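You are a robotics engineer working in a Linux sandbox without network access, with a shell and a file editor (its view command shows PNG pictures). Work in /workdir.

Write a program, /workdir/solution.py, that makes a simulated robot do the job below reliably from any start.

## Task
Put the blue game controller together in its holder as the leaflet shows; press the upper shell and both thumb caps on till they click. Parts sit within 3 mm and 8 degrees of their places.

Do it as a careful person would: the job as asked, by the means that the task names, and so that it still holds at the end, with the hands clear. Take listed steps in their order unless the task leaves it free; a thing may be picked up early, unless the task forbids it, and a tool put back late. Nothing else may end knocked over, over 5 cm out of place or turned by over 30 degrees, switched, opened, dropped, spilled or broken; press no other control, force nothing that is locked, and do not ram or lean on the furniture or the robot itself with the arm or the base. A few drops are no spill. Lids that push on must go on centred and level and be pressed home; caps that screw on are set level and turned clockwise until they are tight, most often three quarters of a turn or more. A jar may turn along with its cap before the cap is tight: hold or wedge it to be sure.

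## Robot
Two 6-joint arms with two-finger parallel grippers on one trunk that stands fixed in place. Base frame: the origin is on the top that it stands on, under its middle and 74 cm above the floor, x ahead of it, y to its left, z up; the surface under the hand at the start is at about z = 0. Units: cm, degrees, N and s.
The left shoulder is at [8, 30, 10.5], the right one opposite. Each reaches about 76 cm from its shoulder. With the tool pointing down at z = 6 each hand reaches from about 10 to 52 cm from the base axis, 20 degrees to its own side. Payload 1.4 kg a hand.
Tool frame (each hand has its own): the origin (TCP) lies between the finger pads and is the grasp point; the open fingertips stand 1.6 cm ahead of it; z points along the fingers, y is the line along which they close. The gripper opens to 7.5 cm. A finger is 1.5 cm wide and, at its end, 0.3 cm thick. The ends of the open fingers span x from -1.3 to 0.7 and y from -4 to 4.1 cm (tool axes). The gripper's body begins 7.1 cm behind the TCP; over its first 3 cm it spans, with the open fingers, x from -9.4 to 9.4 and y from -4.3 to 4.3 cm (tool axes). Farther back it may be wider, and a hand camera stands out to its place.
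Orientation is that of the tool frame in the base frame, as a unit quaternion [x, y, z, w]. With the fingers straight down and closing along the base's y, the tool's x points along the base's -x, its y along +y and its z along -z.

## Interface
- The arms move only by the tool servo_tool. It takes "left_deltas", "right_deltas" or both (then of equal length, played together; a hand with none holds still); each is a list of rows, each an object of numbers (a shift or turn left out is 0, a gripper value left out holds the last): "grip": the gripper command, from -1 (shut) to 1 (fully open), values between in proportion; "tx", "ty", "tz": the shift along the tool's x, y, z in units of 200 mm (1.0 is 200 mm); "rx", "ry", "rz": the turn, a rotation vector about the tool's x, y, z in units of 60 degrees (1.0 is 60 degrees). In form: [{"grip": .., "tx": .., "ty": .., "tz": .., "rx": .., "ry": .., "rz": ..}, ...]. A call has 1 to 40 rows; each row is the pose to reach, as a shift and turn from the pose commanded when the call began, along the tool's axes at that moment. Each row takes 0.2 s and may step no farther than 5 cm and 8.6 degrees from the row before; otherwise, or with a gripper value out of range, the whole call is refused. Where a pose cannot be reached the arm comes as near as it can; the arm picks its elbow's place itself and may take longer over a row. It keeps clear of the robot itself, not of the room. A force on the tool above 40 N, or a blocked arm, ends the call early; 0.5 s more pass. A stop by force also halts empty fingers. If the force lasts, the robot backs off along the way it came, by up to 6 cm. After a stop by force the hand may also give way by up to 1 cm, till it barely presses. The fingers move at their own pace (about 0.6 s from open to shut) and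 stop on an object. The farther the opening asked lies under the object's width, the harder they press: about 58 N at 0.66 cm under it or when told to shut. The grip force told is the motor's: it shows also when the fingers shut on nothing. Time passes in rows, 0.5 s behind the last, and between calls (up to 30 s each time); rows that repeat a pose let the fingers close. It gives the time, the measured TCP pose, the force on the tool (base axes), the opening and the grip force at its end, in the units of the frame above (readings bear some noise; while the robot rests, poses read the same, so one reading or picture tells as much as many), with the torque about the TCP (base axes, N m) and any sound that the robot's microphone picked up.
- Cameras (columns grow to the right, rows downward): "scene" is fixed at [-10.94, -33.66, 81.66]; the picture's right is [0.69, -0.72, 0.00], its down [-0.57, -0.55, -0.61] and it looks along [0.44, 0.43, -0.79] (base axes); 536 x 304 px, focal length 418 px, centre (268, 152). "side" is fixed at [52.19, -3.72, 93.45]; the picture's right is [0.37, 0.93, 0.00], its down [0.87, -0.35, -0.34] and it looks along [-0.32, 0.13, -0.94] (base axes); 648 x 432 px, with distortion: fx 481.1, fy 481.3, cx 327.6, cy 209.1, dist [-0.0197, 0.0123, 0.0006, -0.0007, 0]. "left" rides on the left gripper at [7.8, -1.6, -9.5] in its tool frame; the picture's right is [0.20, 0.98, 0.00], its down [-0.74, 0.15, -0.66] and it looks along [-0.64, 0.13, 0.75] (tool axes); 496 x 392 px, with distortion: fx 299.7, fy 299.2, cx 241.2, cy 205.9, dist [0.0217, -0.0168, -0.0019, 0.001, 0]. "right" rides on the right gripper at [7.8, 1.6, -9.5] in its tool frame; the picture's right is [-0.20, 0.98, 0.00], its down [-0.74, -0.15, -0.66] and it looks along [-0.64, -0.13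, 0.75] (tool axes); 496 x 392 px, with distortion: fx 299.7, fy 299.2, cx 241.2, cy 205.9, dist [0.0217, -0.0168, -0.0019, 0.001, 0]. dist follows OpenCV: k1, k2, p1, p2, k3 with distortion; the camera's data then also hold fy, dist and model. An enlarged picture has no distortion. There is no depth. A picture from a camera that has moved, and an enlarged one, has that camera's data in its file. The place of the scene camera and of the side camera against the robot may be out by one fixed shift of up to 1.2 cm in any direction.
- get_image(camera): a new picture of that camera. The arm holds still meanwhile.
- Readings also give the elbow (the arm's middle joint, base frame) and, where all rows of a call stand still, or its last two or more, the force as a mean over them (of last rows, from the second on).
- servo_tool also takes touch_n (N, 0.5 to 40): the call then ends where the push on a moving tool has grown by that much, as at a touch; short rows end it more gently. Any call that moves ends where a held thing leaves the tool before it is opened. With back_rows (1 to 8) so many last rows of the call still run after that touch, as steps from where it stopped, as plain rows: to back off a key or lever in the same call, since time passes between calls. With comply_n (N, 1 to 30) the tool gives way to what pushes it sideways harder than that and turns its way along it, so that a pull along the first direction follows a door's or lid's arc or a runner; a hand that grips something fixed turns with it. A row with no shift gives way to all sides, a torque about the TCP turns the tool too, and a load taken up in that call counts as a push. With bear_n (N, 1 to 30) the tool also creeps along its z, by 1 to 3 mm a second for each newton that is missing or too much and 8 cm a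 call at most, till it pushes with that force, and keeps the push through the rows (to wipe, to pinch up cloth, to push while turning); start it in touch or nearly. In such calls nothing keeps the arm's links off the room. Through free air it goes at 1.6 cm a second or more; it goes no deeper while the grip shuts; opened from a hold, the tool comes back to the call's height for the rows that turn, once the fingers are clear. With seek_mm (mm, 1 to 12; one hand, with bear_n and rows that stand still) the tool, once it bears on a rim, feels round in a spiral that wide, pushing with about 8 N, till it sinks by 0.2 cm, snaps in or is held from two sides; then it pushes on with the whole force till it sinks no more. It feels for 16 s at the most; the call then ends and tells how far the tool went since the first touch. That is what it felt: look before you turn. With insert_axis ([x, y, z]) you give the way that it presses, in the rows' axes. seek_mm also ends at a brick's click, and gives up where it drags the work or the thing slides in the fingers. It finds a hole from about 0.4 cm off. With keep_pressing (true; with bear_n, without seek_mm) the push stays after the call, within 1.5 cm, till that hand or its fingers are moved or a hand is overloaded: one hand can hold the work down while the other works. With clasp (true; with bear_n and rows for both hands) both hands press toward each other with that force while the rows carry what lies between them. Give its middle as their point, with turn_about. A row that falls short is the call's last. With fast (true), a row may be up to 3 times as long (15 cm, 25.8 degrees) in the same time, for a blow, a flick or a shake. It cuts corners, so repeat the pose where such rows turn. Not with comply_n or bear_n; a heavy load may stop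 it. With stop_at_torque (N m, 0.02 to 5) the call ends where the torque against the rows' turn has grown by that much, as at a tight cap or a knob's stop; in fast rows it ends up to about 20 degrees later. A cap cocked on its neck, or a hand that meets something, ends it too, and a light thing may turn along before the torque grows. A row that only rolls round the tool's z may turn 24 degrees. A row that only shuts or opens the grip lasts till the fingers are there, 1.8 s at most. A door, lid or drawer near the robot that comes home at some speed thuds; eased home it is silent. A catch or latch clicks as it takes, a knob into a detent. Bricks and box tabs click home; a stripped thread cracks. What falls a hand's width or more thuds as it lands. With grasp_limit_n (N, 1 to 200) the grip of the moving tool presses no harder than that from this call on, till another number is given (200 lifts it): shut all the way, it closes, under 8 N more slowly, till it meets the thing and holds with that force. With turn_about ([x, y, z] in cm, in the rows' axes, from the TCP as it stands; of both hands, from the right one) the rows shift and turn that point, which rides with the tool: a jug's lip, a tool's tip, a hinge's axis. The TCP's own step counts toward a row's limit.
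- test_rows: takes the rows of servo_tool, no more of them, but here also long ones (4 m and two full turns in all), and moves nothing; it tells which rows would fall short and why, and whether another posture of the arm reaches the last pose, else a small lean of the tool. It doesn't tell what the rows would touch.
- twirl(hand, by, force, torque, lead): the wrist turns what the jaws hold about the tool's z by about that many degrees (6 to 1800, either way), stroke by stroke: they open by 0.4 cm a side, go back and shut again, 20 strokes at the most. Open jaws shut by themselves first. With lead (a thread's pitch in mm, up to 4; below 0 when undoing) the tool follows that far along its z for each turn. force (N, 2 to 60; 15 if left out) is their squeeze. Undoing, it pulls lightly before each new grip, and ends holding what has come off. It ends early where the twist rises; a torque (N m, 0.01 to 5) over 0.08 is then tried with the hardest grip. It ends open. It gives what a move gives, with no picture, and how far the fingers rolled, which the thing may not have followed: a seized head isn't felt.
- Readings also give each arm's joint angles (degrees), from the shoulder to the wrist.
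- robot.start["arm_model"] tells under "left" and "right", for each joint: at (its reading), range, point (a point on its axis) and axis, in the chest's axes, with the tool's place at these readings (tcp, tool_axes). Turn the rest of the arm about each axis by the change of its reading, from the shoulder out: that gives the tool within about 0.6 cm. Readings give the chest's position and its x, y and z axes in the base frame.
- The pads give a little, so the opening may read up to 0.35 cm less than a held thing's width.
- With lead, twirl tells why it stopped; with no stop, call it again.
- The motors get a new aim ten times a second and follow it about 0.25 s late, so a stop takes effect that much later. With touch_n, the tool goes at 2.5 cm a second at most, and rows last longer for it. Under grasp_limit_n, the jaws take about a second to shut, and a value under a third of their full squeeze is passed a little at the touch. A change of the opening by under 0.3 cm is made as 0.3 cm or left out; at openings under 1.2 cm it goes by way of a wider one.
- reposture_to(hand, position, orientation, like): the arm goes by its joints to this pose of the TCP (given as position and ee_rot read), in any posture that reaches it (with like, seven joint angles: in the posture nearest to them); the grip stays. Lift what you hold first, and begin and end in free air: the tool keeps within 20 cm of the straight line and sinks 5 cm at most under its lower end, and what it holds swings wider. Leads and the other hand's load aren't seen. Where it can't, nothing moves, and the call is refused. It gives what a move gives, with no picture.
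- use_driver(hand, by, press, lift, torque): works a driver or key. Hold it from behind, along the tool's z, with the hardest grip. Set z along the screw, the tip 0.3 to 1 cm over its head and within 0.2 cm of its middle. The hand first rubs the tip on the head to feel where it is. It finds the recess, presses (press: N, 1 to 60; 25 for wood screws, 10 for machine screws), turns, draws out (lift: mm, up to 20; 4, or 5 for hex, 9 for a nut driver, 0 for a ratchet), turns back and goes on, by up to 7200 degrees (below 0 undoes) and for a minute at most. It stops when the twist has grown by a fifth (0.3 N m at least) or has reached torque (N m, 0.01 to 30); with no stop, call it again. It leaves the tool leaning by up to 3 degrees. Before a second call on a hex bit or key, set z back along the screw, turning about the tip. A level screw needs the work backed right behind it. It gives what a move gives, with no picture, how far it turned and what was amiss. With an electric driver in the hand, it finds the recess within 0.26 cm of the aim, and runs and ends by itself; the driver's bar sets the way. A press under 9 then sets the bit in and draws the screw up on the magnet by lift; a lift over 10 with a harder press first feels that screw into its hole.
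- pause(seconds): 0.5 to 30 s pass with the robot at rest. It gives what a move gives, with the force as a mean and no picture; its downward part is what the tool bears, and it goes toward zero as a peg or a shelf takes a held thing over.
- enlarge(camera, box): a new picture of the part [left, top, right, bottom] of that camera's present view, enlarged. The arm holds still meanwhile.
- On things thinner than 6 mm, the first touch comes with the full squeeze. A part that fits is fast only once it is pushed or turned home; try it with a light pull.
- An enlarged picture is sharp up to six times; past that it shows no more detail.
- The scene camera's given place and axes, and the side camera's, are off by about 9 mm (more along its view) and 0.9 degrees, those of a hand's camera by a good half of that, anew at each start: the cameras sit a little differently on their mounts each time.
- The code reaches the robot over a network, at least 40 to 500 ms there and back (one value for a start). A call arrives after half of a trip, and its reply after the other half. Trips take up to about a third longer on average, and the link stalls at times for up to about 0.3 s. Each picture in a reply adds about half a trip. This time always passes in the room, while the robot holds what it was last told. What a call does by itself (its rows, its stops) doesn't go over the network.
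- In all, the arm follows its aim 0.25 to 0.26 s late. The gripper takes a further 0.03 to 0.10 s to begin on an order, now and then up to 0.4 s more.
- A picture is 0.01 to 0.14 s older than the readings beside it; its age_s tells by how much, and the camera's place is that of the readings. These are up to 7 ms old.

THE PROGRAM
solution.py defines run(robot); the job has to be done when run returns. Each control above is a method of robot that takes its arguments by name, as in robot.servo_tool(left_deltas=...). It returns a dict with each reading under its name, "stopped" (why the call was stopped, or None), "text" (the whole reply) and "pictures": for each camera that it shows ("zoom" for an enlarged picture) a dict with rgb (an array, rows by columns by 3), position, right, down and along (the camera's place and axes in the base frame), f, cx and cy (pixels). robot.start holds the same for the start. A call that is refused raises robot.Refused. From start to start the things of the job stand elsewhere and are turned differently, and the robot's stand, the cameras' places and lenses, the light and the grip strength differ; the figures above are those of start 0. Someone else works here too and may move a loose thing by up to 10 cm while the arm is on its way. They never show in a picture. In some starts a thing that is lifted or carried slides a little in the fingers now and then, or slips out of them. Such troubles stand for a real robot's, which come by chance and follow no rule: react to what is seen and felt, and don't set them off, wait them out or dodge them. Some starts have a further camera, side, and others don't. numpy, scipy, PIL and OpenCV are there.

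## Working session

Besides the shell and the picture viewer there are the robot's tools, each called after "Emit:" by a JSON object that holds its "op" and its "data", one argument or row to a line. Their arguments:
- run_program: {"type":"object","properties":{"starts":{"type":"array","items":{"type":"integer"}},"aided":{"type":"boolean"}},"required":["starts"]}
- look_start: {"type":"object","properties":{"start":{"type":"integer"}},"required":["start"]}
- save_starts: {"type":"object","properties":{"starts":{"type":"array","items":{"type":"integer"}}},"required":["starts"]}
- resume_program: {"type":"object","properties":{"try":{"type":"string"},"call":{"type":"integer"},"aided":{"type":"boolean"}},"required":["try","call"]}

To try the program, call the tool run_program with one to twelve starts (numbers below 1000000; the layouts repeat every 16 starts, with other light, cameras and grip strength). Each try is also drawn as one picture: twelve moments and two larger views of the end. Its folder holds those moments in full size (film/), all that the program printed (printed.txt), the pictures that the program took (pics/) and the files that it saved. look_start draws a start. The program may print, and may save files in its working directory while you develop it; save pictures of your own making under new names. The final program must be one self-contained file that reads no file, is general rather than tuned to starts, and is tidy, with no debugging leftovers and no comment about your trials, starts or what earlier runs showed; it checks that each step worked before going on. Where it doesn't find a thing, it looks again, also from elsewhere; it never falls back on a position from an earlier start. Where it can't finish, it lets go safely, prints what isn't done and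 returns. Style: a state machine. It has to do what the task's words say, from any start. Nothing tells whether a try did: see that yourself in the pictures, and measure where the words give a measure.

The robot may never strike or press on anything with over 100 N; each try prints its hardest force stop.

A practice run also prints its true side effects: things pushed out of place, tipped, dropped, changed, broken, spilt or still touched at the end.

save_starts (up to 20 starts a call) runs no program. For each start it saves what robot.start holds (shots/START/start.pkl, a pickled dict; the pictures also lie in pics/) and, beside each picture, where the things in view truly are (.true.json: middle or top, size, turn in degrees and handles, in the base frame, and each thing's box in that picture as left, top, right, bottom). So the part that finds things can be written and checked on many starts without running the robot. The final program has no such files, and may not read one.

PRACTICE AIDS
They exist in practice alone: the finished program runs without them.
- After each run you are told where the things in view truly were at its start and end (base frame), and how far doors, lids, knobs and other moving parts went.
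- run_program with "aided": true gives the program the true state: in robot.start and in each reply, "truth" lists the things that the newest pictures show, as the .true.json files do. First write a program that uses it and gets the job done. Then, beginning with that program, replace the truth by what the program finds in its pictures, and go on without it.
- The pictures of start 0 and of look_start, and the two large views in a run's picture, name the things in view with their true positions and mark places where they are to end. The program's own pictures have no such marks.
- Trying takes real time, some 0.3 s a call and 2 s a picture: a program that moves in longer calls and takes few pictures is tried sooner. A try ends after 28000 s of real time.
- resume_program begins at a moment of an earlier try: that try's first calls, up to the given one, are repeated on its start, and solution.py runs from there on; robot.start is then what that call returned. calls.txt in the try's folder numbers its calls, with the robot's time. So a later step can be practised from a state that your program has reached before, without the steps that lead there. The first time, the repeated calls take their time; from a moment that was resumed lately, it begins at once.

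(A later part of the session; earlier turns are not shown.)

```bash
cd /workdir; cat src/f_room.py src/g_parts.py src/h_bench.py
```

```text
# ---------------------------------------------------------------- what is in the way

class Solid:
    """A convex obstacle: the hull of some corners."""

    def __init__(self, corners):
        planes = np.unique(ConvexHull(corners).equations.round(5), axis=0)
        self.normals, self.offsets = planes[:, :3], -planes[:, 3]

    def gaps(self, points):
        return (points @ self.normals.T - self.offsets).max(-1)

    def hides(self, eye, points, margin):
        """Whether the line of sight to each point comes closer than `margin`."""
        outside = self.normals @ eye - self.offsets - margin
        rate = (points - eye) @ self.normals.T
        share = -outside / np.where(np.abs(rate) < 1e-6, 1e-6, rate)
        enters = np.where(rate <= -1e-6, share, 0).max(-1)
        leaves = np.where(rate > -1e-6, share, 1).min(-1)
        return np.maximum(enters, 0) < np.minimum(leaves, 1)


def block(T, low, high):
    return Solid(apply(T, list(itertools.product(*zip(low, high)))))


def bounds(mesh, T):
    return block(T, mesh.points.min(0) - (0, 0, 3), mesh.points.max(0))


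def furniture(holder):
    """The fixed things of the station, which is laid out round the holder: the two leaflet
    stands and the side wall; and on the robot's own stand the camera pole."""
    section = [(15.2, -5), (27.3, 26.5), (37, 26.5), (37, -5)]
    stands = [Solid(apply(holder, [(middle + x, y, z) for x in (-21, 21) for y, z in section])) for middle in (0, 62)]
    return stands + [block(holder, (-60, -99, -9), (-33.5, 99, 150)), block(np.eye(4), (-4.5, -4.5, -9), (4.5, 4.5, 40))]


def gripper_solids(tool, opening):
    fingers = np.split(apply(tool, finger_mesh(opening).points), 2)
    return [Solid(finger) for finger in fingers] + [block(tool, (-9.4, -6.2, -12), (0.2, 6.2, -6))]


class Room:
    """Judges poses and finds routes for one hand, while the other one waits at home."""

    def __init__(self, hand, other_hand, fixed, loose):
        self.hand, self.arm, self.fixed, self.loose = hand, hand.arm, fixed, loose
        self.other = other_hand.arm.balls(other_hand.home_joints, FULL_OPENING)[::2]

    def gaps(self, joints, tool, opening):
        """The least gaps in cm to the fixed and to the loose things."""
        balls = self.arm.balls(joints, opening, tool)
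        apart = cdist(balls[:, :3], self.other[:, :3]) - balls[:, 3:] - self.other[:, 3]
        above = (balls[:, 2] - balls[:, 3])[balls[:, 3] > 0]
        fixed, loose = ([(thing.gaps(balls[:, :3]) - balls[:, 3]).min() for thing in things]
                        for things in (self.fixed, self.loose))
        return min([apart.min() - 2, above.min() + 1] + fixed), min([9.0] + loose)

    def cost(self, tool, opening, rise):
        """How awkward it is to come down on a tool pose from `rise` above it; inf if it can't be done."""
        total = 0.0
        for T in (tool, backed(tool, rise)):
            joints = self.arm.solve(T)
            if joints is None:
                return np.inf
            fixed, loose = self.gaps(joints, T, opening)
            if fixed < 0.3:
                return np.inf
            spare = np.minimum(joints - self.arm.range[:, 0], self.arm.range[:, 1] - joints).min()
            total += (max(3.0 - fixed, 0) ** 3 + 20 * max(0.8 - loose, 0) ** 2 + (max(12 - spare, 0) / 5) ** 2
                      + (joints[-1] / 120) ** 2 + (max(20 - joints[2], 0) / 5) ** 2)
        return total

    def leg(self, first, second):
        """Poses and joint angles on the way between two (pose, joints) stops, at an even climb."""
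        (A, a), (B, b) = first, second
        count = 1
        while True:
            shares = np.arange(count + 1) / count
            joints = [a + share * (b - a) for share in shares]
            poses = [self.arm.chain(q)[0] for q in joints]
            ends = step_between(poses[0], A), step_between(poses[-1], B)
            poses = [nudged(T, ends[0] + share * (ends[1] - ends[0])) for T, share in zip(poses, shares)]
            for T, share in zip(poses, shares):
                T[2, 3] = A[2, 3] + share * (B[2, 3] - A[2, 3])
            steps = [step_between(S, T) for S, T in zip(poses, poses[1:])]
            excess = max(max(norm(s[:3]) / 3.5, norm(s[3:]) / 7.5) for s in steps)
            if excess <= 1:
                return list(zip(poses, joints))[1:]
            count = int(count * excess) + 1

    def route(self, goal, opening):
        """Poses that lead to the goal clear of the fixed things, or None."""
        ends = [(self.hand.pose, self.hand.joints), (goal, self.arm.solve(goal, margin=0.0))]
        if ends[1][1] is None:
            return None
        needed = min([1.5] + [self.gaps(joints, T, opening)[0] - 0.3 for T, joints in ends])
        height = max(T[2, 3] for T, _ in ends)
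        bearings = [self.arm.bearing(T) for T, _ in ends]
        rolls = [joints[-1] for _, joints in ends]
        detours = [()]
        for radius in (34, 28, 40):
            first, last = ((radius, bearing, roll) for bearing, roll in zip(bearings, rolls))
            detours += [(first,), (last,), (first, last)]
            for bearing in (np.mean(bearings), -20, -40):
                detours += [((radius, bearing, 0),), (first, (radius, bearing, rolls[0]), (radius, bearing, rolls[1]), last)]
        for detour in detours:
            vias = [self.waypoint(*via, height) for via in detour]
            stops = [ends[0], *((T, self.arm.solve(T, margin=0.0)) for T in vias), ends[1]]
            if any(joints is None for _, joints in stops):
                continue
            way = [step for pair in zip(stops, stops[1:]) for step in self.leg(*pair)]
            if all(self.gaps(joints, T, opening)[0] >= needed for T, joints in way):
                return [T for T, _ in way]
        return None

    def waypoint(self, radius, bearing, roll, height):
        """The tool pointing straight down from a wrist at this radius and bearing."""
        wrist = apply(inv(self.arm.tool), self.arm.points[-1])
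        return (flat(*self.arm.base, height, bearing) @ flat(radius, yaw=roll * self.arm.axes[-1, 2])
                @ DOWN @ pose((-wrist[0], -wrist[1], 0)))



# ---------------------------------------------------------------- the parts and how they are held

class Hold:
    """A way to hold a part: the tool's yaw against it, the width between the pads, the height
    of the fingertips above its underside and the middle of the pinch."""

    def __init__(self, yaw, width, tip, middle=(0.0, 0.0)):
        self.yaw, self.width, self.tip, self.middle = yaw, width, tip, middle
        self.pinch = np.array([*middle, tip + 0.4])

    def tool(self, lean=0.0, cant=0.0):
        """The tool's pose in the part's frame.  A lean points the fingers away from the hand
        camera, a cant tips them sideways."""
        tool = DOWN @ pose(rotation=turn((0, -lean, 0)))
        corners = apply(tool, [(0.7, 0, FINGER_TIP), (-0.44, 0, FINGER_TIP)])
        ahead = corners[:, 0].mean() + 0.1 - 0.011 * lean
        return (flat(*self.middle, self.tip, self.yaw) @ pose(rotation=turn((cant, 0, 0)))
                @ pose((-ahead, 0, -corners[:, 2].min())) @ tool)


class Part:
    """A part of the controller.

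    It looks the same after a turn by `period`.  From above it shows as a patch of `tint` whose
    area lies within `areas`.  `seat` is its place in the holder's frame, `entry` the height above
    that at which it may first touch, and `guides` names what it is lined up with.  `holds` serve
    to seat it, `spare_holds` only to move it about the table.  `pose` is where it lies, if known.
    """

    least_score = 0.4

    def __init__(self, name, mesh, period, tint, areas, seat, entry, guides, holds, spare_holds=(),
                 home=0.18, clicks=False, soft=False, close_up=None):
        self.name, self.mesh, self.period, self.tint, self.areas = name, mesh, period, tint, areas
        self.seat, self.entry, self.guides, self.clicks = seat, entry, guides, clicks
        self.holds, self.spare_holds = holds, list(spare_holds)
        self.round = period < 90
        self.yaws = [0.0] if self.round else np.arange(0, period, 7.5)
        self.size = np.ptp(mesh.points, axis=0)
        self.depth_doubt = (0.7 if soft else 0.3) / self.size[0]
        self.broad = self.size[0] * self.size[1] > 12
        self.middle = (mesh.points.min(0) + mesh.points.max(0)) / 2
        self.home, self.soft, self.clicked = home, soft, False
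        self.focus, self.field = close_up or (self.middle, min(norm(self.size) + 2, 13))
        self.outline = np.vstack([mesh.points[mesh.lines].mean(1), mesh.points])
        self.pose = None

    def turned(self, T):
        """All the poses at which the part looks as it does at T."""
        return [T @ flat(yaw=yaw) for yaw in np.arange(0, 360, self.period)]


def controller_parts():
    """The parts in the order of the leaflet."""
    def all_round(width, tip):
        return [Hold(yaw, width, tip) for yaw in (90, 60, 120, 30, 150)]

    def motor(name, mesh, x):
        return Part(name, mesh, 15, "warm", (0.7, 16), flat(x, -2.36, FLOOR), 0.62, shell, all_round(1.98, 1.1))

    def cap(name, x):
        return Part(name, cap_shape, 15, "dark", (1.2, 16), board @ flat(x, 0, 1.29), 0.8,
                    ("board", "upper shell"), all_round(2.0, 0.75), home=0.4, clicks=True, soft=True)

    shell, board, cap_shape = ("lower shell",), flat(0, 1.83, POST_TOP), cap_mesh()
    return [
        motor("red motor", motor_mesh((150, 45, 35), 0.84), -5.92),
        motor("yellow motor", motor_mesh((160, 130, 20), 0.595), 5.92),
        Part("battery", battery_mesh(), 180, "light", (4, 36), flat(0, 1.8, FLOOR), 0.35, shell,
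             [Hold(90, 4.8, 0.55), Hold(0, 3.02, 0.55), Hold(180, 3.02, 0.55)], home=0.25),
        Part("board", board_mesh(), 360, "green", (8, 90), board, 0.6, shell,
             [Hold(yaw, 2.4, 0.2, (0, -0.8)) for yaw in (90, 270)],
             [Hold(yaw, 1.58, 0.4, (x, 0)) for yaw in range(0, 360, 90) for x in (5, -5)]
             + [Hold(yaw, 0.42, 1.4, (x, 0)) for yaw in range(15, 360, 30) for x in (5, -5)]),
        Part("key row", key_row_mesh(), 180, "warm", (1.5, 18), board @ flat(0, 1.448, 0.255), 0.33, ("board",),
             [Hold(90, 4.39, 0.9), Hold(0, 0.84, 0.75), Hold(180, 0.84, 0.75)],
             [Hold(0, 0.84, 0.7, (x, 0)) for x in (1.15, -1.15)]),
        Part("cross key", cross_key_mesh(), 90, "light", (1.5, 16), board @ flat(0, -0.8, 0.255), 0.33, ("board",),
             [Hold(90, 2.2, 0.85)], [Hold(45, 2.12, 0.7)]),
        Part("upper shell", upper_shell_mesh(), 360, "blue", (35, 190), flat(0, 0, RIM), 0.6, None,
             [Hold(yaw, 5.59, 0.7, (0, 1.83)) for yaw in (0, 180)],
             [Hold(yaw + 9 * side, 3.85, 0.7, (5.9 * side, -2.2)) for yaw in (90, 270) for side in (1, -1)],
             home=0.25, clicks=True, close_up=((0, 2.0, 1.6), 6.0)),
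        cap("left thumb cap", -5.0),
        cap("right thumb cap", 5.0),
    ]


# ---------------------------------------------------------------- the bench and what lies on it

CELL, CLUTTER_HEIGHT = 0.5, 2.4
CELLS = np.stack(np.meshgrid(np.arange(4, 72, CELL), np.arange(-55, 90, CELL), [0.0], indexing="ij"), -1)[:, :, 0]
EMPTY_HOLDER = joined([(PLATE, np.eye(4)), (LOWER_SHELL, np.eye(4))])
FACING_YAW = -90.0


def at_cells(grid, points):
    index = np.round((points[..., :2] - CELLS[0, 0, :2]) / CELL).astype(int)
    return grid[tuple(np.moveaxis(np.clip(index, 0, np.array(grid.shape) - 1), -1, 0))]


def in_sight(view, cells, solids, slant):
    """Which cells a view shows, at less than `slant` degrees from straight above."""
    pixels, depth = view.project(cells)
    eye = view.pose[:3, 3]
    shown = view.holds(pixels, 4) & (depth > 1)
    shown &= np.linalg.norm(cells[..., :2] - eye[:2], axis=-1) < eye[2] * np.tan(np.radians(slant))
    for solid in solids:
        shown[shown] = ~solid.hides(eye, cells[shown], 0.4)
    return shown


class TopView:
    """A view laid out on the table's cells, with its colours told against the table's."""

    def __init__(self, view, shown):
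        colours = opponent(view.sample(view.project(CELLS)[0]))
        greenest = np.quantile(colours[shown, 1], 0.6)
        table = np.median(colours[shown & (colours[..., 1] <= greenest)], axis=0)
        light, red, yellow = np.moveaxis(colours - table, -1, 0)
        self.view, self.shown = view, shown
        self.bare = (np.hypot(red, yellow) < 0.11) & (light < 0.3)
        grey = (red > 0.08) & (yellow > -0.3)
        self.tints = {"warm": (red > 0.25) & (yellow > 0.3), "blue": yellow < -0.3,
                      "green": (red < -0.11) & (yellow > -0.2), "light": grey & (light > 0.15),
                      "dark": grey & (light < -0.22) & (yellow < 0.2)}

    def blobs(self, tint, height):
        """Middle and area of each patch of a tint, for things of about this height."""
        mask = ndimage.binary_closing(self.tints[tint] & self.shown, np.ones((3, 3)))
        labels, count = ndimage.label(mask, np.ones((3, 3)))
        for label in range(1, count + 1):
            cells = CELLS[labels == label]
            yield self.view.on_plane(self.view.project(cells.mean(0))[0], height)[0], len(cells) * CELL ** 2


class Clutter:
    """The cells on which something stands, as one obstacle."""

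    def __init__(self, taken):
        self.distance = ndimage.distance_transform_edt(~taken) * CELL

    def gaps(self, points):
        return np.maximum(at_cells(self.distance, points), points[..., 2] - CLUTTER_HEIGHT)


class Bench:
    """What is known about the holder, the parts and the table round them."""

    def __init__(self, link):
        self.left, self.right = Hand(link, "left"), Hand(link, "right")
        self.cameras = [Camera(link, name) for name in ("scene", "side") if name in link.start["pictures"]]
        self.parts = controller_parts()
        self.built = {"plate": (PLATE, np.eye(4)), "lower shell": (LOWER_SHELL, np.eye(4))}
        self.free, self.taken = np.zeros((2, *CELLS.shape[:2]), bool)
        self.holder = None

    # ------------------------------------------------ the holder

    def find_holder(self, camera):
        """Look for the lower shell on its plate."""
        view = camera.look()
        shown = in_sight(view, CELLS, [], 72) & (CELLS[..., 0] < 55) & (np.abs(CELLS[..., 1] - 10) < 50)
        if shown.sum() < 400:
            return False
        blobs = [(middle, area) for middle, area in TopView(view, shown).blobs("blue", RIM) if area > 30]
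        fits = [self.locate(camera, EMPTY_HOLDER, middle, 3.0, FACING_YAW + np.arange(-30, 31, 5)) for middle, _ in blobs]
        best = max(fits, key=lambda fit: fit.score, default=None)
        if best is not None and best.score > 0.3:
            self.put_holder(flat(*best.pose[:2, 3], 0, yaw_of(best.pose)))
        return self.holder is not None

    def put_holder(self, T):
        self.holder, self.furniture = T, furniture(T)
        local = apply(inv(T), CELLS)
        self.table = (local[..., 0] > -31.5) & (local[..., 1] < 37)
        self.table &= np.all([solid.gaps(CELLS) > 0 for solid in self.furniture], axis=0)

    def assembly(self, names=None):
        """The named things in the holder as one mesh, and the others as placed meshes."""
        names = list(self.built) if names is None else names
        return (joined([self.built[name] for name in names]),
                [(mesh, self.holder @ T) for name, (mesh, T) in self.built.items() if name not in names])

    def assembly_height(self):
        return self.assembly()[0].points[:, 2].max()

    def sight_holder(self, camera, view, radius):
        """Fit the holder, if the view shows it."""
        corners = apply(self.holder, OUTLINE @ np.eye(2, 3))
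        if in_sight(view, corners, self.blinds(camera), 66).mean() < 0.5:
            return None
        mesh, front = self.assembly()[0], camera.in_front()
        guess = sweep(view, mesh, [self.holder @ flat(yaw=yaw) for yaw in (-6, -3, 0, 3, 6)], radius, front)
        if not guess:
            return None
        fit = close_fit([view], mesh, guess[0][1], (1, 1, *camera.doubt, 4), front)
        return fit if fit.score > 0.42 else None

    # ------------------------------------------------ the parts

    def blinds(self, camera):
        """Solids that hide the table from a camera."""
        return self.furniture + (gripper_solids(camera.pose, camera.opening) if isinstance(camera, Hand) else [])

    @staticmethod
    def slack(camera, size, is_round):
        """How far a thing that stands on the table may seem to be off; a small one can't tell the tilt."""
        tilts = camera.doubt[1:] if size[0] * size[1] > 12 else (0.1, 0.1)
        return 1, 1, camera.doubt[0], *tilts, 0.01 if is_round else 6

    def locate(self, camera, mesh, near, radius, yaws, view=None):
        """Fit a mesh that stands on the table, at one of some yaws, within a radius of a point."""
        size = np.ptp(mesh.points, axis=0)
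        view = view or camera.look((*near[:2], size[2] / 2), norm(size) + 2 * radius)
        front, middle = camera.in_front(), (mesh.points.min(0) + mesh.points.max(0)) / 2
        guesses = [flat(*near[:2], 0, yaw) @ flat(*-middle[:2]) for yaw in yaws]
        slack = self.slack(camera, size, len(yaws) == 1)
        starts = [T for _, T in sweep(view, mesh, guesses, radius, front, keep=3)] or guesses[:1]
        return max((close_fit([view], mesh, T, slack, front) for T in starts), key=lambda fit: fit.score)

    def missing(self):
        """The parts that aren't known to lie anywhere; of two that look alike only the first."""
        loose = [part for part in self.parts if part.name not in self.built]
        return [part for k, part in enumerate(loose)
                if part.pose is None and all(part.mesh is not other.mesh for other in loose[:k])]

    def search(self, camera):
        """Look for the missing parts in a camera's view."""
        view = camera.look()
        holder = self.sight_holder(camera, view, 5.0)
        if holder is not None:
            camera.anchor(holder, self.holder)
            view.pose = self.holder @ inv(holder.pose) @ view.pose
        shown = in_sight(view, CELLS, self.blinds(camera) + [bounds(PLATE, self.holder)], 66) & self.table
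        if shown.sum() < 200:
            return
        top = TopView(view, shown)
        for tint in top.tints:
            for middle, area in top.blobs(tint, 1.0):
                self.identify(camera, middle, [part for part in self.missing()
                                               if part.tint == tint and part.areas[0] <= area <= part.areas[1]])
        self.chart(camera, view)

    def identify(self, camera, middle, parts):
        """Take a closer look at a blob that may be one of some parts."""
        if not parts or any(norm(apply(part.pose, part.middle)[:2] - middle[:2]) < 2.5
                            for part in self.lying() if part.tint == parts[0].tint):
            return
        size = max(norm(part.size) for part in parts)
        radius = 1.0 + size / 8
        view = camera.look(middle, size + 2 * radius)
        rivals = [part for part in self.parts if part.tint == parts[0].tint and part.name not in self.built
                  and (part in parts or norm(part.size - parts[0].size) < 0.1 and part.mesh is not parts[0].mesh)]
        fits = [self.locate(camera, part.mesh, middle, radius, part.yaws, view) for part in rivals]
        fit, part = max(zip(fits, rivals), key=lambda pair: pair[0].score)
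        if part in parts and fit.score > part.least_score:
            part.pose = flat(*fit.pose[:2, 3], 0, yaw_of(fit.pose))

    def lying(self, but=None):
        return [part for part in self.parts if part.pose is not None and part is not but]

    # ------------------------------------------------ room on the table

    def things(self, but=None):
        """Solids round the holder and the parts."""
        return ([bounds(PLATE, self.holder), bounds(self.assembly(list(self.built)[1:])[0], self.holder)]
                + [bounds(part.mesh, part.pose) for part in self.lying(but)])

    def chart(self, camera, view):
        """Note which cells a hand's view shows bare and which taken by things that aren't known."""
        shown = in_sight(view, CELLS, self.blinds(camera) + self.things(), 58) & self.table
        if isinstance(camera, Hand) and shown.sum() > 200:
            bare = ndimage.binary_closing(TopView(view, shown).bare | ~shown, border_value=1)
            self.free[shown], self.taken[shown] = bare[shown], ~bare[shown]

    def covered_by(self, part, margin):
        return np.zeros_like(self.free) if part is None or part.pose is None else (
            bounds(part.mesh, part.pose).gaps(CELLS) < margin)

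    def room(self, hand, part=None, loose=True):
        """The obstacles for a hand that handles a part."""
        things = self.things(part) + [Clutter(self.taken & ~self.covered_by(part, 1.2) | ~self.table)] if loose else []
        return Room(hand, self.right if hand is self.left else self.left, self.furniture, things)

    def elbow_room(self, part):
        """For each cell, the distance to the nearest one on which the part can't be set down."""
        free = (self.free | self.covered_by(part, 1.2)) & self.table
        free &= np.all([thing.gaps(CELLS) > 0 for thing in self.things(part)], axis=0)
        return ndimage.distance_transform_edt(ndimage.binary_closing(free)) * CELL

    def viewpoint(self, unseen):
        """The hand and pose that show the most of the unseen cells, and all the cells that they show."""
        cells, options = CELLS[unseen][::8], []
        for hand in (self.left, self.right):
            room = self.room(hand, loose=False)
            for (radius, height, pitch), bearing, roll in itertools.product(
                    ((14, 12, 5), (24, 12, 0), (34, 12, 0), (44, 12, 0), (24, 20, 18), (34, 20, 18)),
                    range(-80, 81, 16), (-105, -70, -35, 0, 35, 70, 105)):
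                T = room.waypoint(radius, bearing, 0, height) @ pose(rotation=turn((0, -pitch, 0)) @ turn((0, 0, roll)))
                T = T @ pose(rotation=turn((0, 15 * (abs(roll) > 60), 0)))
                options.append((self.shows(hand, T, cells).sum() * (1.0 if hand is self.left else 0.6), hand, T, room))
        for gain, hand, T, room in sorted(options, key=lambda option: -option[0]):
            if gain > 12 and room.cost(T, FULL_OPENING, 0.0) < 5 and room.route(T, FULL_OPENING):
                return hand, T, self.shows(hand, T, CELLS)
        return None

    def shows(self, hand, T, cells):
        hand.lens.pose = T @ hand.mount
        return in_sight(hand.lens, cells, self.furniture[:2] + gripper_solids(T, FULL_OPENING), 55)

    def work_area(self):
        """The cells on which parts may lie: from the side wall to the next station, within reach."""
        reach = np.min([np.linalg.norm(CELLS[..., :2] - hand.arm.base, axis=-1) for hand in (self.left, self.right)], 0)
        return self.table & (apply(inv(self.holder), CELLS)[..., 0] < 40) & (reach > 7) & (reach < 60) & (CELLS[..., 0] > 8)
```

```bash
cd /workdir; cat src/i_plan.py src/j_job.py
```

```text
# ---------------------------------------------------------------- planning a move

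HOVER = 5.5


class Move:
    """One pick and place.  `grasp` is the tool's pose in the part's frame, and `spot` the pose
    on the table at which the part is set down, or None if it goes to its seat."""

    def __init__(self, cost, hand, part, hold, grasp, source, opening):
        self.cost, self.hand, self.part, self.hold = cost, hand, part, hold
        self.grasp, self.source, self.opening = grasp, source, opening
        self.spot = None


class Planner:
    """Chooses how to bring a part to its seat: at once, or by way of a free spot on the table."""

    def __init__(self, bench, part):
        self.bench, self.part = bench, part
        self.rooms = {hand: bench.room(hand, part) for hand in (bench.left, bench.right)}
        free = bench.room(bench.left, part, loose=False)
        self.seating = {hold: free.cost(bench.holder @ part.seat @ hold.tool(), hold.width + 1, 2.0)
                        for hold in part.holds}

    def picks(self, hand, source, hold, lean=0.0, cant=0.0, extra=0.0):
        """The feasible moves that take the part from a pose with a given hold."""
        grasp, moves = hold.tool(lean, cant), []
        for T in self.part.turned(source):
            for slack, risk in ((1.6, 0.0), (0.9, 3.0)):
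                opening = min(max(hold.width, 0.8) + slack, FULL_OPENING)
                cost = self.rooms[hand].cost(T @ grasp, opening, HOVER)
                if cost < np.inf:
                    moves.append(Move(cost + risk + extra, hand, self.part, hold, grasp, T, opening))
                if cost < 3:
                    break
        return moves

    def direct(self, source):
        """The best move from a pose to the seat, or None."""
        holds = [hold for hold in self.part.holds if self.seating[hold] < np.inf]
        if self.part.round:
            holds = sorted(holds, key=self.seating.get)[:1]
        moves = [move for hold in holds for move in self.picks(self.bench.left, source, hold, extra=self.seating[hold])]
        return min(moves, key=lambda move: move.cost, default=None)

    def any_picks(self):
        """Moves that only lift the part, the least awkward first."""
        part, moves = self.part, []
        holds = part.holds[:1] if part.round else part.holds + part.spare_holds
        for lean, cant in ((0, 0), (15, 0), (27, 0), (36, 0), (15, 14), (15, -14), (32, 14), (32, -14)):
            awkward = (lean / 18) ** 2 + abs(cant) / 3
            if len(moves) > 1 and moves[1].cost < awkward:
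                continue
            for hand, hold in itertools.product(self.rooms, holds):
                if not cant or hold.width < 2.3 and part.size[0] < 6:
                    offside = norm(hold.middle) / 4 * (hold not in part.holds) + (hold.width < 0.6)
                    moves += self.picks(hand, part.pose, hold, lean, cant, awkward + offside)
            moves.sort(key=lambda move: move.cost)
        return moves

    def spots(self, hand, elbow_room):
        """Free places on the table as (awkwardness, x, y), the best first."""
        cells, room = CELLS[::5, ::5], elbow_room[::5, ::5]
        reach = [np.linalg.norm(cells[..., :2] - arm.base, axis=-1) for arm in (hand.arm, self.bench.left.arm)]
        way = sum(np.linalg.norm(cells - T[:3, 3], axis=-1) for T in (self.part.pose, self.bench.holder))
        cost = sum(((distance - 30) / 14) ** 2 for distance in reach) + way / 30
        cost += np.maximum(self.part.size[0] / 2 + 3 - room, 0) / 2
        fits = room > self.part.size[1] / 3 + 0.8
        return sorted(zip(cost[fits], *cells[fits].T[:2]))[:60]

    def relay(self, moves):
        """Give one of the moves a free spot, if possible one from which the part goes straight to its seat."""
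        part, best, least = self.part, None, np.inf
        elbow_room = self.bench.elbow_room(part)
        for awkward, x, y in self.spots(moves[0].hand, elbow_room):
            for T in (flat(x, y, 0, yaw) @ flat(*-part.middle[:2]) for yaw in range(0, 360, 30)):
                room = at_cells(elbow_room, apply(T, part.outline)).min()
                base = awkward + max(2.5 - room, 0) ** 2 * 2
                if room < 0.8 or base + moves[0].cost > least - 0.5:
                    continue
                cost, k = min((base + move.cost + self.rooms[move.hand].cost(T @ move.grasp, move.opening, HOVER), k)
                              for k, move in enumerate(moves[:4]))
                if cost < least:
                    onward = self.direct(T)
                    cost += 30 + 2 * self.bench.left.arm.distance(T) if onward is None else onward.cost
                    if cost < least:
                        best, least, spot = moves[k], cost, T
        if best is not None:
            best.spot = spot
        return best

    def choose(self, to_seat):
        direct = self.direct(self.part.pose) if to_seat else None
        if direct is not None and direct.cost < 5:
            return direct
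        moves = self.any_picks()
        if direct is not None and direct.cost < moves[0].cost + 5:
            return direct
        return (self.relay(moves) if moves else None) or direct


# ---------------------------------------------------------------- the state machine

class Job:
    """Each state is a method that does one step, checks it and returns the next state."""

    def __init__(self, robot):
        self.link = Link(robot)
        self.bench = Bench(self.link)
        self.hand = self.bench.left
        self.part = self.move = self.grip = None
        self.setbacks = self.moves = 0

    def run(self):
        state = self.find_holder
        while state is not None:
            try:
                state = state()
            except Setback as setback:
                print(f"{self.part.name if self.part else 'holder'}: {setback}")
                state = self.recover

    # ------------------------------------------------ states: finding things

    def find_holder(self):
        bench = self.bench
        for hand in (bench.left, bench.right):
            hand.calibrate()
        for _ in range(3):
            if any(bench.find_holder(camera) for camera in (*bench.cameras, bench.left, bench.right)):
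                return self.take_bearings
            for hand in (bench.left, bench.right):
                hand.go(raised(hand.pose, 6))
        return self.give_up

    def take_bearings(self):
        """Look at the holder from above, and from now on reckon with the place that the hand sees."""
        bench, hand = self.bench, self.bench.left
        self.travel(hand, bench.holder @ flat(0, 0, 13, -FACING_YAW) @ DOWN, FULL_OPENING)
        if not hand.calibrated:
            hand.calibrate()
        fit = bench.sight_holder(hand, hand.look(), 6.0)
        if fit is None:
            raise Setback("the hand camera doesn't show it")
        hand.anchor(fit, bench.holder)
        bench.put_holder(flat(*(hand.read - hand.pose)[:2, 3]) @ bench.holder)
        hand.error[:2] = 0
        return self.survey

    def survey(self):
        """Look over the whole work area, for the parts and for free room."""
        self.bench.search(self.bench.left)
        for count, hand in enumerate(self.tour(), 1):
            self.bench.search(hand)
            if count >= 3 and not self.bench.missing():
                break
        return self.next_part

    def next_part(self):
        self.part = next((part for part in self.bench.parts if part.name not in self.bench.built), None)
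        self.setbacks = self.moves = 0
        if self.part is None:
            return self.finish
        return self.search if self.part.pose is None else self.plan

    def search(self):
        """Look for the part again: from where the hand is, with the fixed cameras, and on a tour."""
        for camera in itertools.chain([self.hand], self.bench.cameras, self.tour(), self.bench.cameras):
            self.bench.search(camera)
            if self.part.pose is not None:
                return self.plan
        raise Setback("not found")

    # ------------------------------------------------ states: fetching a part

    def plan(self):
        self.moves += 1
        self.move = Planner(self.bench, self.part).choose(to_seat=True)
        if self.move is None or self.moves > 14:
            print(f"{self.part.name}: no way to fetch it")
            return self.give_up
        return self.approach

    def approach(self):
        """Hover over the part, and see that it still lies there and can be taken as planned."""
        bench, move, part = self.bench, self.move, self.move.part
        planned = bench.room(move.hand, part).cost(move.source @ move.grasp, move.opening, HOVER)
        self.travel(move.hand, self.hovering(move.source @ move.grasp), move.opening)
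        if not self.hand.calibrated:
            self.hand.calibrate()
        fit = bench.locate(self.hand, part.mesh, apply(move.source, part.middle), 3.0, part.yaws + yaw_of(move.source))
        if fit.score < part.least_score:
            part.pose = None
            raise Setback("it no longer lies where it was seen")
        self.take_note(fit)
        bench.chart(self.hand, self.hand.look())
        move.source = min(part.turned(part.pose), key=lambda T: abs(wrap(yaw_of(T) - yaw_of(move.source))))
        if bench.room(self.hand, part).cost(move.source @ move.grasp, move.opening, HOVER) > planned + 6:
            return self.plan
        part.pose = move.source
        return self.grasp

    def grasp(self):
        """Come down on the part in stages, with a look after each, shut the fingers and lift it."""
        hand, move, part = self.hand, self.move, self.move.part
        for rise in (self.hover_height() - 1.0, part.size[2] + 0.6 - move.hold.tip, 0.1):
            self.check(hand.go(backed(part.pose @ move.grasp, rise), pace=3.0 if rise > 1.5 else 1.0))
            view = hand.look(apply(part.pose, part.middle), norm(part.size) + 1)
            fit = close_fit([view], part.mesh, part.pose, self.bench.slack(hand, part.size, part.round), hand.in_front(), 0.6)
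            if fit.score < 0.25:
                part.pose = None
                raise Setback("it has gone from under the hand")
            self.take_note(fit)
        self.check(hand.settle(part.pose @ move.grasp))
        hand.set_fingers(0, grasp_limit_n=9 if part.soft else 30)
        self.grip = inv(hand.pose) @ part.pose
        self.grip[1, 3] -= apply(self.grip, move.hold.pinch)[1]
        self.check_hold()
        self.fit_held([hand.look(self.held_middle(), norm(part.size) + 1)], shift=(0.2, 0.2, 0.06))
        part.pose = None
        self.check(hand.go(self.hovering(hand.pose), pace=1.5, gain=0.0))
        self.check_hold()
        return self.carry if move.spot is None else self.set_aside

    def set_aside(self):
        """Set the part down on a free spot."""
        hand, move = self.hand, self.move
        self.travel(hand, self.hovering(move.spot @ inv(self.grip)))
        self.check_hold()
        self.fit_held([hand.look(self.held_middle(), norm(move.part.size) + 1)])
        goal = move.spot @ inv(self.grip)
        self.check(hand.settle(raised(goal, 1.0), within=0.15))
        hand.go(raised(goal, -0.45), pace=0.3, gain=0.0)
        move.part.pose = flat(*(hand.pose @ self.grip)[:2, 3], 0, yaw_of(move.spot))
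        self.let_go(move.opening)
        return self.search if self.part.pose is None else self.plan

    # ------------------------------------------------ states: seating a part

    def carry(self):
        self.travel(self.hand, self.hovering(self.over_seat(0)))
        self.check_hold()
        self.measure(wide=True)
        return self.insert

    def insert(self):
        """Line the part up just over its seat and lower it; where it catches, try again."""
        hand, part = self.hand, self.part
        hover = part.entry + 0.3
        self.check(hand.go(self.over_seat(hover + 0.3), pace=1.0))
        for gain in (0.9, 0.7, 0.5, 0.5):
            self.check(hand.go(self.over_seat(hover), gain=gain))
            miss = self.measure()
            if gain < 0.9 and norm(miss[:2]) < 0.08 and norm(miss[3:]) < 1.0:
                break
        gain = 0.4
        for attempt in range(12):
            aside = flat(yaw=137 * attempt) @ flat(0.02 * max(attempt - 3, 0))
            hand.go(pose(aside[:3, 3]) @ self.over_seat(hover), gain=gain)
            hand.go(pose(aside[:3, 3]) @ self.over_seat(-0.45), pace=0.4, gain=0.0)
            if self.measure()[2] < part.home:
                return self.press if part.clicks and not part.soft else self.release
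            gain = np.array([0.5, 0.5, 0, 0, 0, 0.5])
        raise Setback("it doesn't go into its seat")

    def press(self):
        """Press the held part home."""
        self.hand.set_fingers(0, grasp_limit_n=200)
        self.bear_down()
        return self.release

    def release(self):
        self.hand.go(self.over_seat(0.1), gain=0.0)
        self.let_go(self.move.hold.width + 0.6)
        return self.inspect

    def inspect(self):
        """See that the part sits in its place, and that it has clicked if it should."""
        bench, hand, part = self.bench, self.hand, self.part
        hand.set_fingers(FULL_OPENING)
        views = [hand.look(), hand.look(apply(self.seat(), part.middle), norm(part.size) + 3)]
        guides, others = bench.assembly(part.guides)
        front = hand.in_front()
        fit = close_fit(views, guides, bench.holder, (1, 1, *hand.doubt, 3), front + others + [(part.mesh, self.seat())])
        if fit.score > 0.3:
            hand.anchor(fit, bench.holder)
            for view in views:
                view.pose = hand.pose @ hand.mount
        others = hand.in_front() + bench.assembly(["plate"])[1]
        fit = close_fit(views[1:], part.mesh, self.seat(), (0.2, 0.2, 0.2, 3, 3, 0.01 if part.round else 3), others)
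        seen, expected = (apply(T, part.middle) for T in (fit.pose, self.seat()))
        miss = step_between(self.seat(), reckoned(seen, views[1].pose[:3, 3], expected, (0.06, 0.06, 0.3), part.depth_doubt) @ fit.pose)
        unclicked = part.clicks and not part.clicked
        if fit.score < 0.3 or norm(miss[:2]) > 0.22 or abs(miss[2]) > (0.5 if unclicked else 0.2) or norm(miss[3:]) > 6:
            raise Setback("it isn't in its place")
        if unclicked:
            return self.push
        bench.built[part.name] = (part.mesh, part.seat)
        return self.next_part

    def push(self):
        """Press a soft part home from above, with the fingers shut."""
        hand = self.hand
        touch = self.seat() @ Hold(self.move.hold.yaw, 0, self.part.size[2]).tool()
        hand.set_fingers(0, grasp_limit_n=20)
        self.check(hand.settle(raised(touch, 0.7), pace=1.0))
        hand.go(touch, pace=0.3, gain=0.0)
        self.bear_down()
        hand.go(self.hovering(raised(touch, 2.0)), pace=1.0, gain=0.0)
        return self.inspect

    # ------------------------------------------------ states: ending

    def recover(self):
        """After a setback: get the hand clear, and go on from what there is."""
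        self.setbacks += 1
        if self.setbacks > 6 or self.part is None:
            return self.give_up
        if self.grip is not None:
            self.let_go(self.move.opening)
        else:
            self.hand.go(self.hovering(self.hand.pose))
        return self.search if self.part.pose is None else self.plan

    def give_up(self):
        print("not done:", ", ".join(part.name for part in self.bench.parts if part.name not in self.bench.built))
        return None

    def finish(self):
        self.travel(self.hand, self.hand.home, FULL_OPENING)
        print("the controller is assembled")
        return None

    # ------------------------------------------------ moving

    @staticmethod
    def check(stopped):
        if stopped:
            raise Setback(stopped)

    def check_hold(self):
        if not -(0.9 if self.move.part.soft else 0.45) < self.hand.opening - self.move.hold.width < 0.6:
            raise Setback(f"the fingers hold {self.hand.opening:.1f} cm, not {self.move.hold.width:.1f}")

    def hover_height(self):
        return max(self.bench.assembly_height() + 2.0, HOVER) - self.move.hold.tip

    def hovering(self, tool):
        """The pose over a tool pose at which the fingers and what they hold clear all things on the table."""
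        low = apply(tool, (0, 0, FINGER_TIP))[2]
        if self.grip is not None:
            low = min(low, apply(tool @ self.grip, self.move.part.outline)[:, 2].min())
        return backed(tool, max(max(self.bench.assembly_height() + 2.0, HOVER) - low, 0.0))

    def travel(self, hand, goal, opening=None):
        """Take a hand to a pose over the table; the other one goes home first."""
        if hand is not self.hand:
            self.travel(self.hand, self.hand.home, FULL_OPENING)
            self.hand = hand
        way = self.bench.room(hand, loose=False).route(goal, opening or hand.opening)
        if way is None:
            raise Setback("no free way")
        self.check(hand.play(way, opening) or hand.go(goal))

    def tour(self):
        """Take the hands round until their cameras have had the whole work area in view."""
        unseen = self.bench.work_area()
        for _ in range(8):
            viewpoint = self.bench.viewpoint(unseen)
            if viewpoint is None:
                return
            hand, goal, shown = viewpoint
            self.travel(hand, goal, FULL_OPENING)
            unseen &= ~shown
            yield hand

    def bear_down(self):
        """Push harder and harder until a click is heard, and ease off again."""
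        hand, clicks = self.hand, self.link.clicks
        start, depth = hand.put_right(hand.aim), 0.0
        while self.link.clicks == clicks and depth < 10:
            depth += 0.6 if hand.force[2] < 30 else 0.2
            if hand.go(raised(start, -depth), pace=0.2, gain=0.0):
                break
        hand.go(start, pace=0.5, gain=0.0)
        self.part.clicked = self.link.clicks > clicks
        if not self.part.clicked:
            raise Setback("it doesn't click")

    def let_go(self, opening):
        """Open the fingers and draw them out."""
        hand, self.grip = self.hand, None
        hand.set_fingers(opening)
        hand.go(backed(hand.pose, 1.5), pace=0.75, gain=0.0)
        hand.go(self.hovering(backed(hand.pose, 1.5)))

    # ------------------------------------------------ measuring

    def seat(self):
        return self.bench.holder @ self.part.seat

    def over_seat(self, height):
        """The tool's pose at which the held part is so high over its seat."""
        return raised(self.seat(), height) @ inv(self.grip)

    def held_middle(self):
        return apply(self.hand.pose @ self.grip, self.move.part.middle)

    def held_mesh(self):
        """The held part's shape: a soft one is squashed between the pads."""
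        part, across = self.move.part, self.grip[1, :3]
        if not part.soft:
            return part.mesh
        squash = 1 - (self.hand.opening + 0.08) / self.move.hold.width
        return joined([(part.mesh, pose(rotation=np.eye(3) - squash * np.outer(across, across)))])

    def take_note(self, fit):
        """Take over a close fit of the part on the table; if it lies flat, it also tells the hand's error."""
        part, before = self.move.part, self.hand.pose
        if part.broad and (tilt_of(fit.pose) > 5.5 or fit.pose[2, 3] > 0.75):
            part.pose = fit.pose
            return
        self.hand.anchor(fit, flat(*fit.pose[:2, 3], 0, yaw_of(fit.pose)))
        self.hand.error[:2] += self.hand.swing(before)[:2, :2].T @ (before - self.hand.pose)[:2, 3]
        part.pose = self.hand.pose @ inv(before) @ fit.pose

    def fit_held(self, views, others=(), shift=(0.05, 0.05, 0.2)):
        """See how the part sits in the fingers.  `shift` is how far it may have slid since the last look."""
        hand, part, pinch = self.hand, self.move.part, self.move.hold.pinch
        expected = hand.pose @ self.grip
        slack = (0.3, 0.3, 0.3, *((0.7, 0.7, 0.01) if part.round else (1, 1, 3)))
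        fit = close_fit(views, self.held_mesh(), expected, slack, hand.in_front() + list(others))
        if fit.score < 0.2:
            raise Setback("it doesn't show between the fingers")
        eye = views[0].pose[:3, 3]
        self.grip = inv(hand.pose) @ reckoned(apply(fit.pose, pinch), eye, apply(expected, pinch), shift, part.depth_doubt) @ fit.pose
        return fit

    def measure(self, wide=False):
        """Fit the held part and its guides in the same pictures.  Gives the step from its seat to the part."""
        bench, hand, part = self.bench, self.hand, self.part
        views = [hand.look(), hand.look(apply(hand.pose @ self.grip, part.focus), part.field)]
        guides, others = bench.assembly(part.guides)
        held = self.fit_held(views[::-1] if part.broad else views[1:], others + [(guides, bench.holder)])
        others += hand.in_front() + [(self.held_mesh(), held.pose)]
        start = bench.holder
        if wide:
            start = sweep(views[0], guides, [start @ flat(yaw=yaw) for yaw in (-3, 0, 3)], 2.0, others)[0][1]
        fit = close_fit(views, guides, start, (1, 1, *hand.doubt, 3), others)
        if fit.score < 0.3:
            raise Setback("the holder doesn't show as it should")
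        hand.anchor(fit, bench.holder)
        return step_between(self.seat(), hand.pose @ self.grip)


def run(robot):
    Job(robot).run()
```

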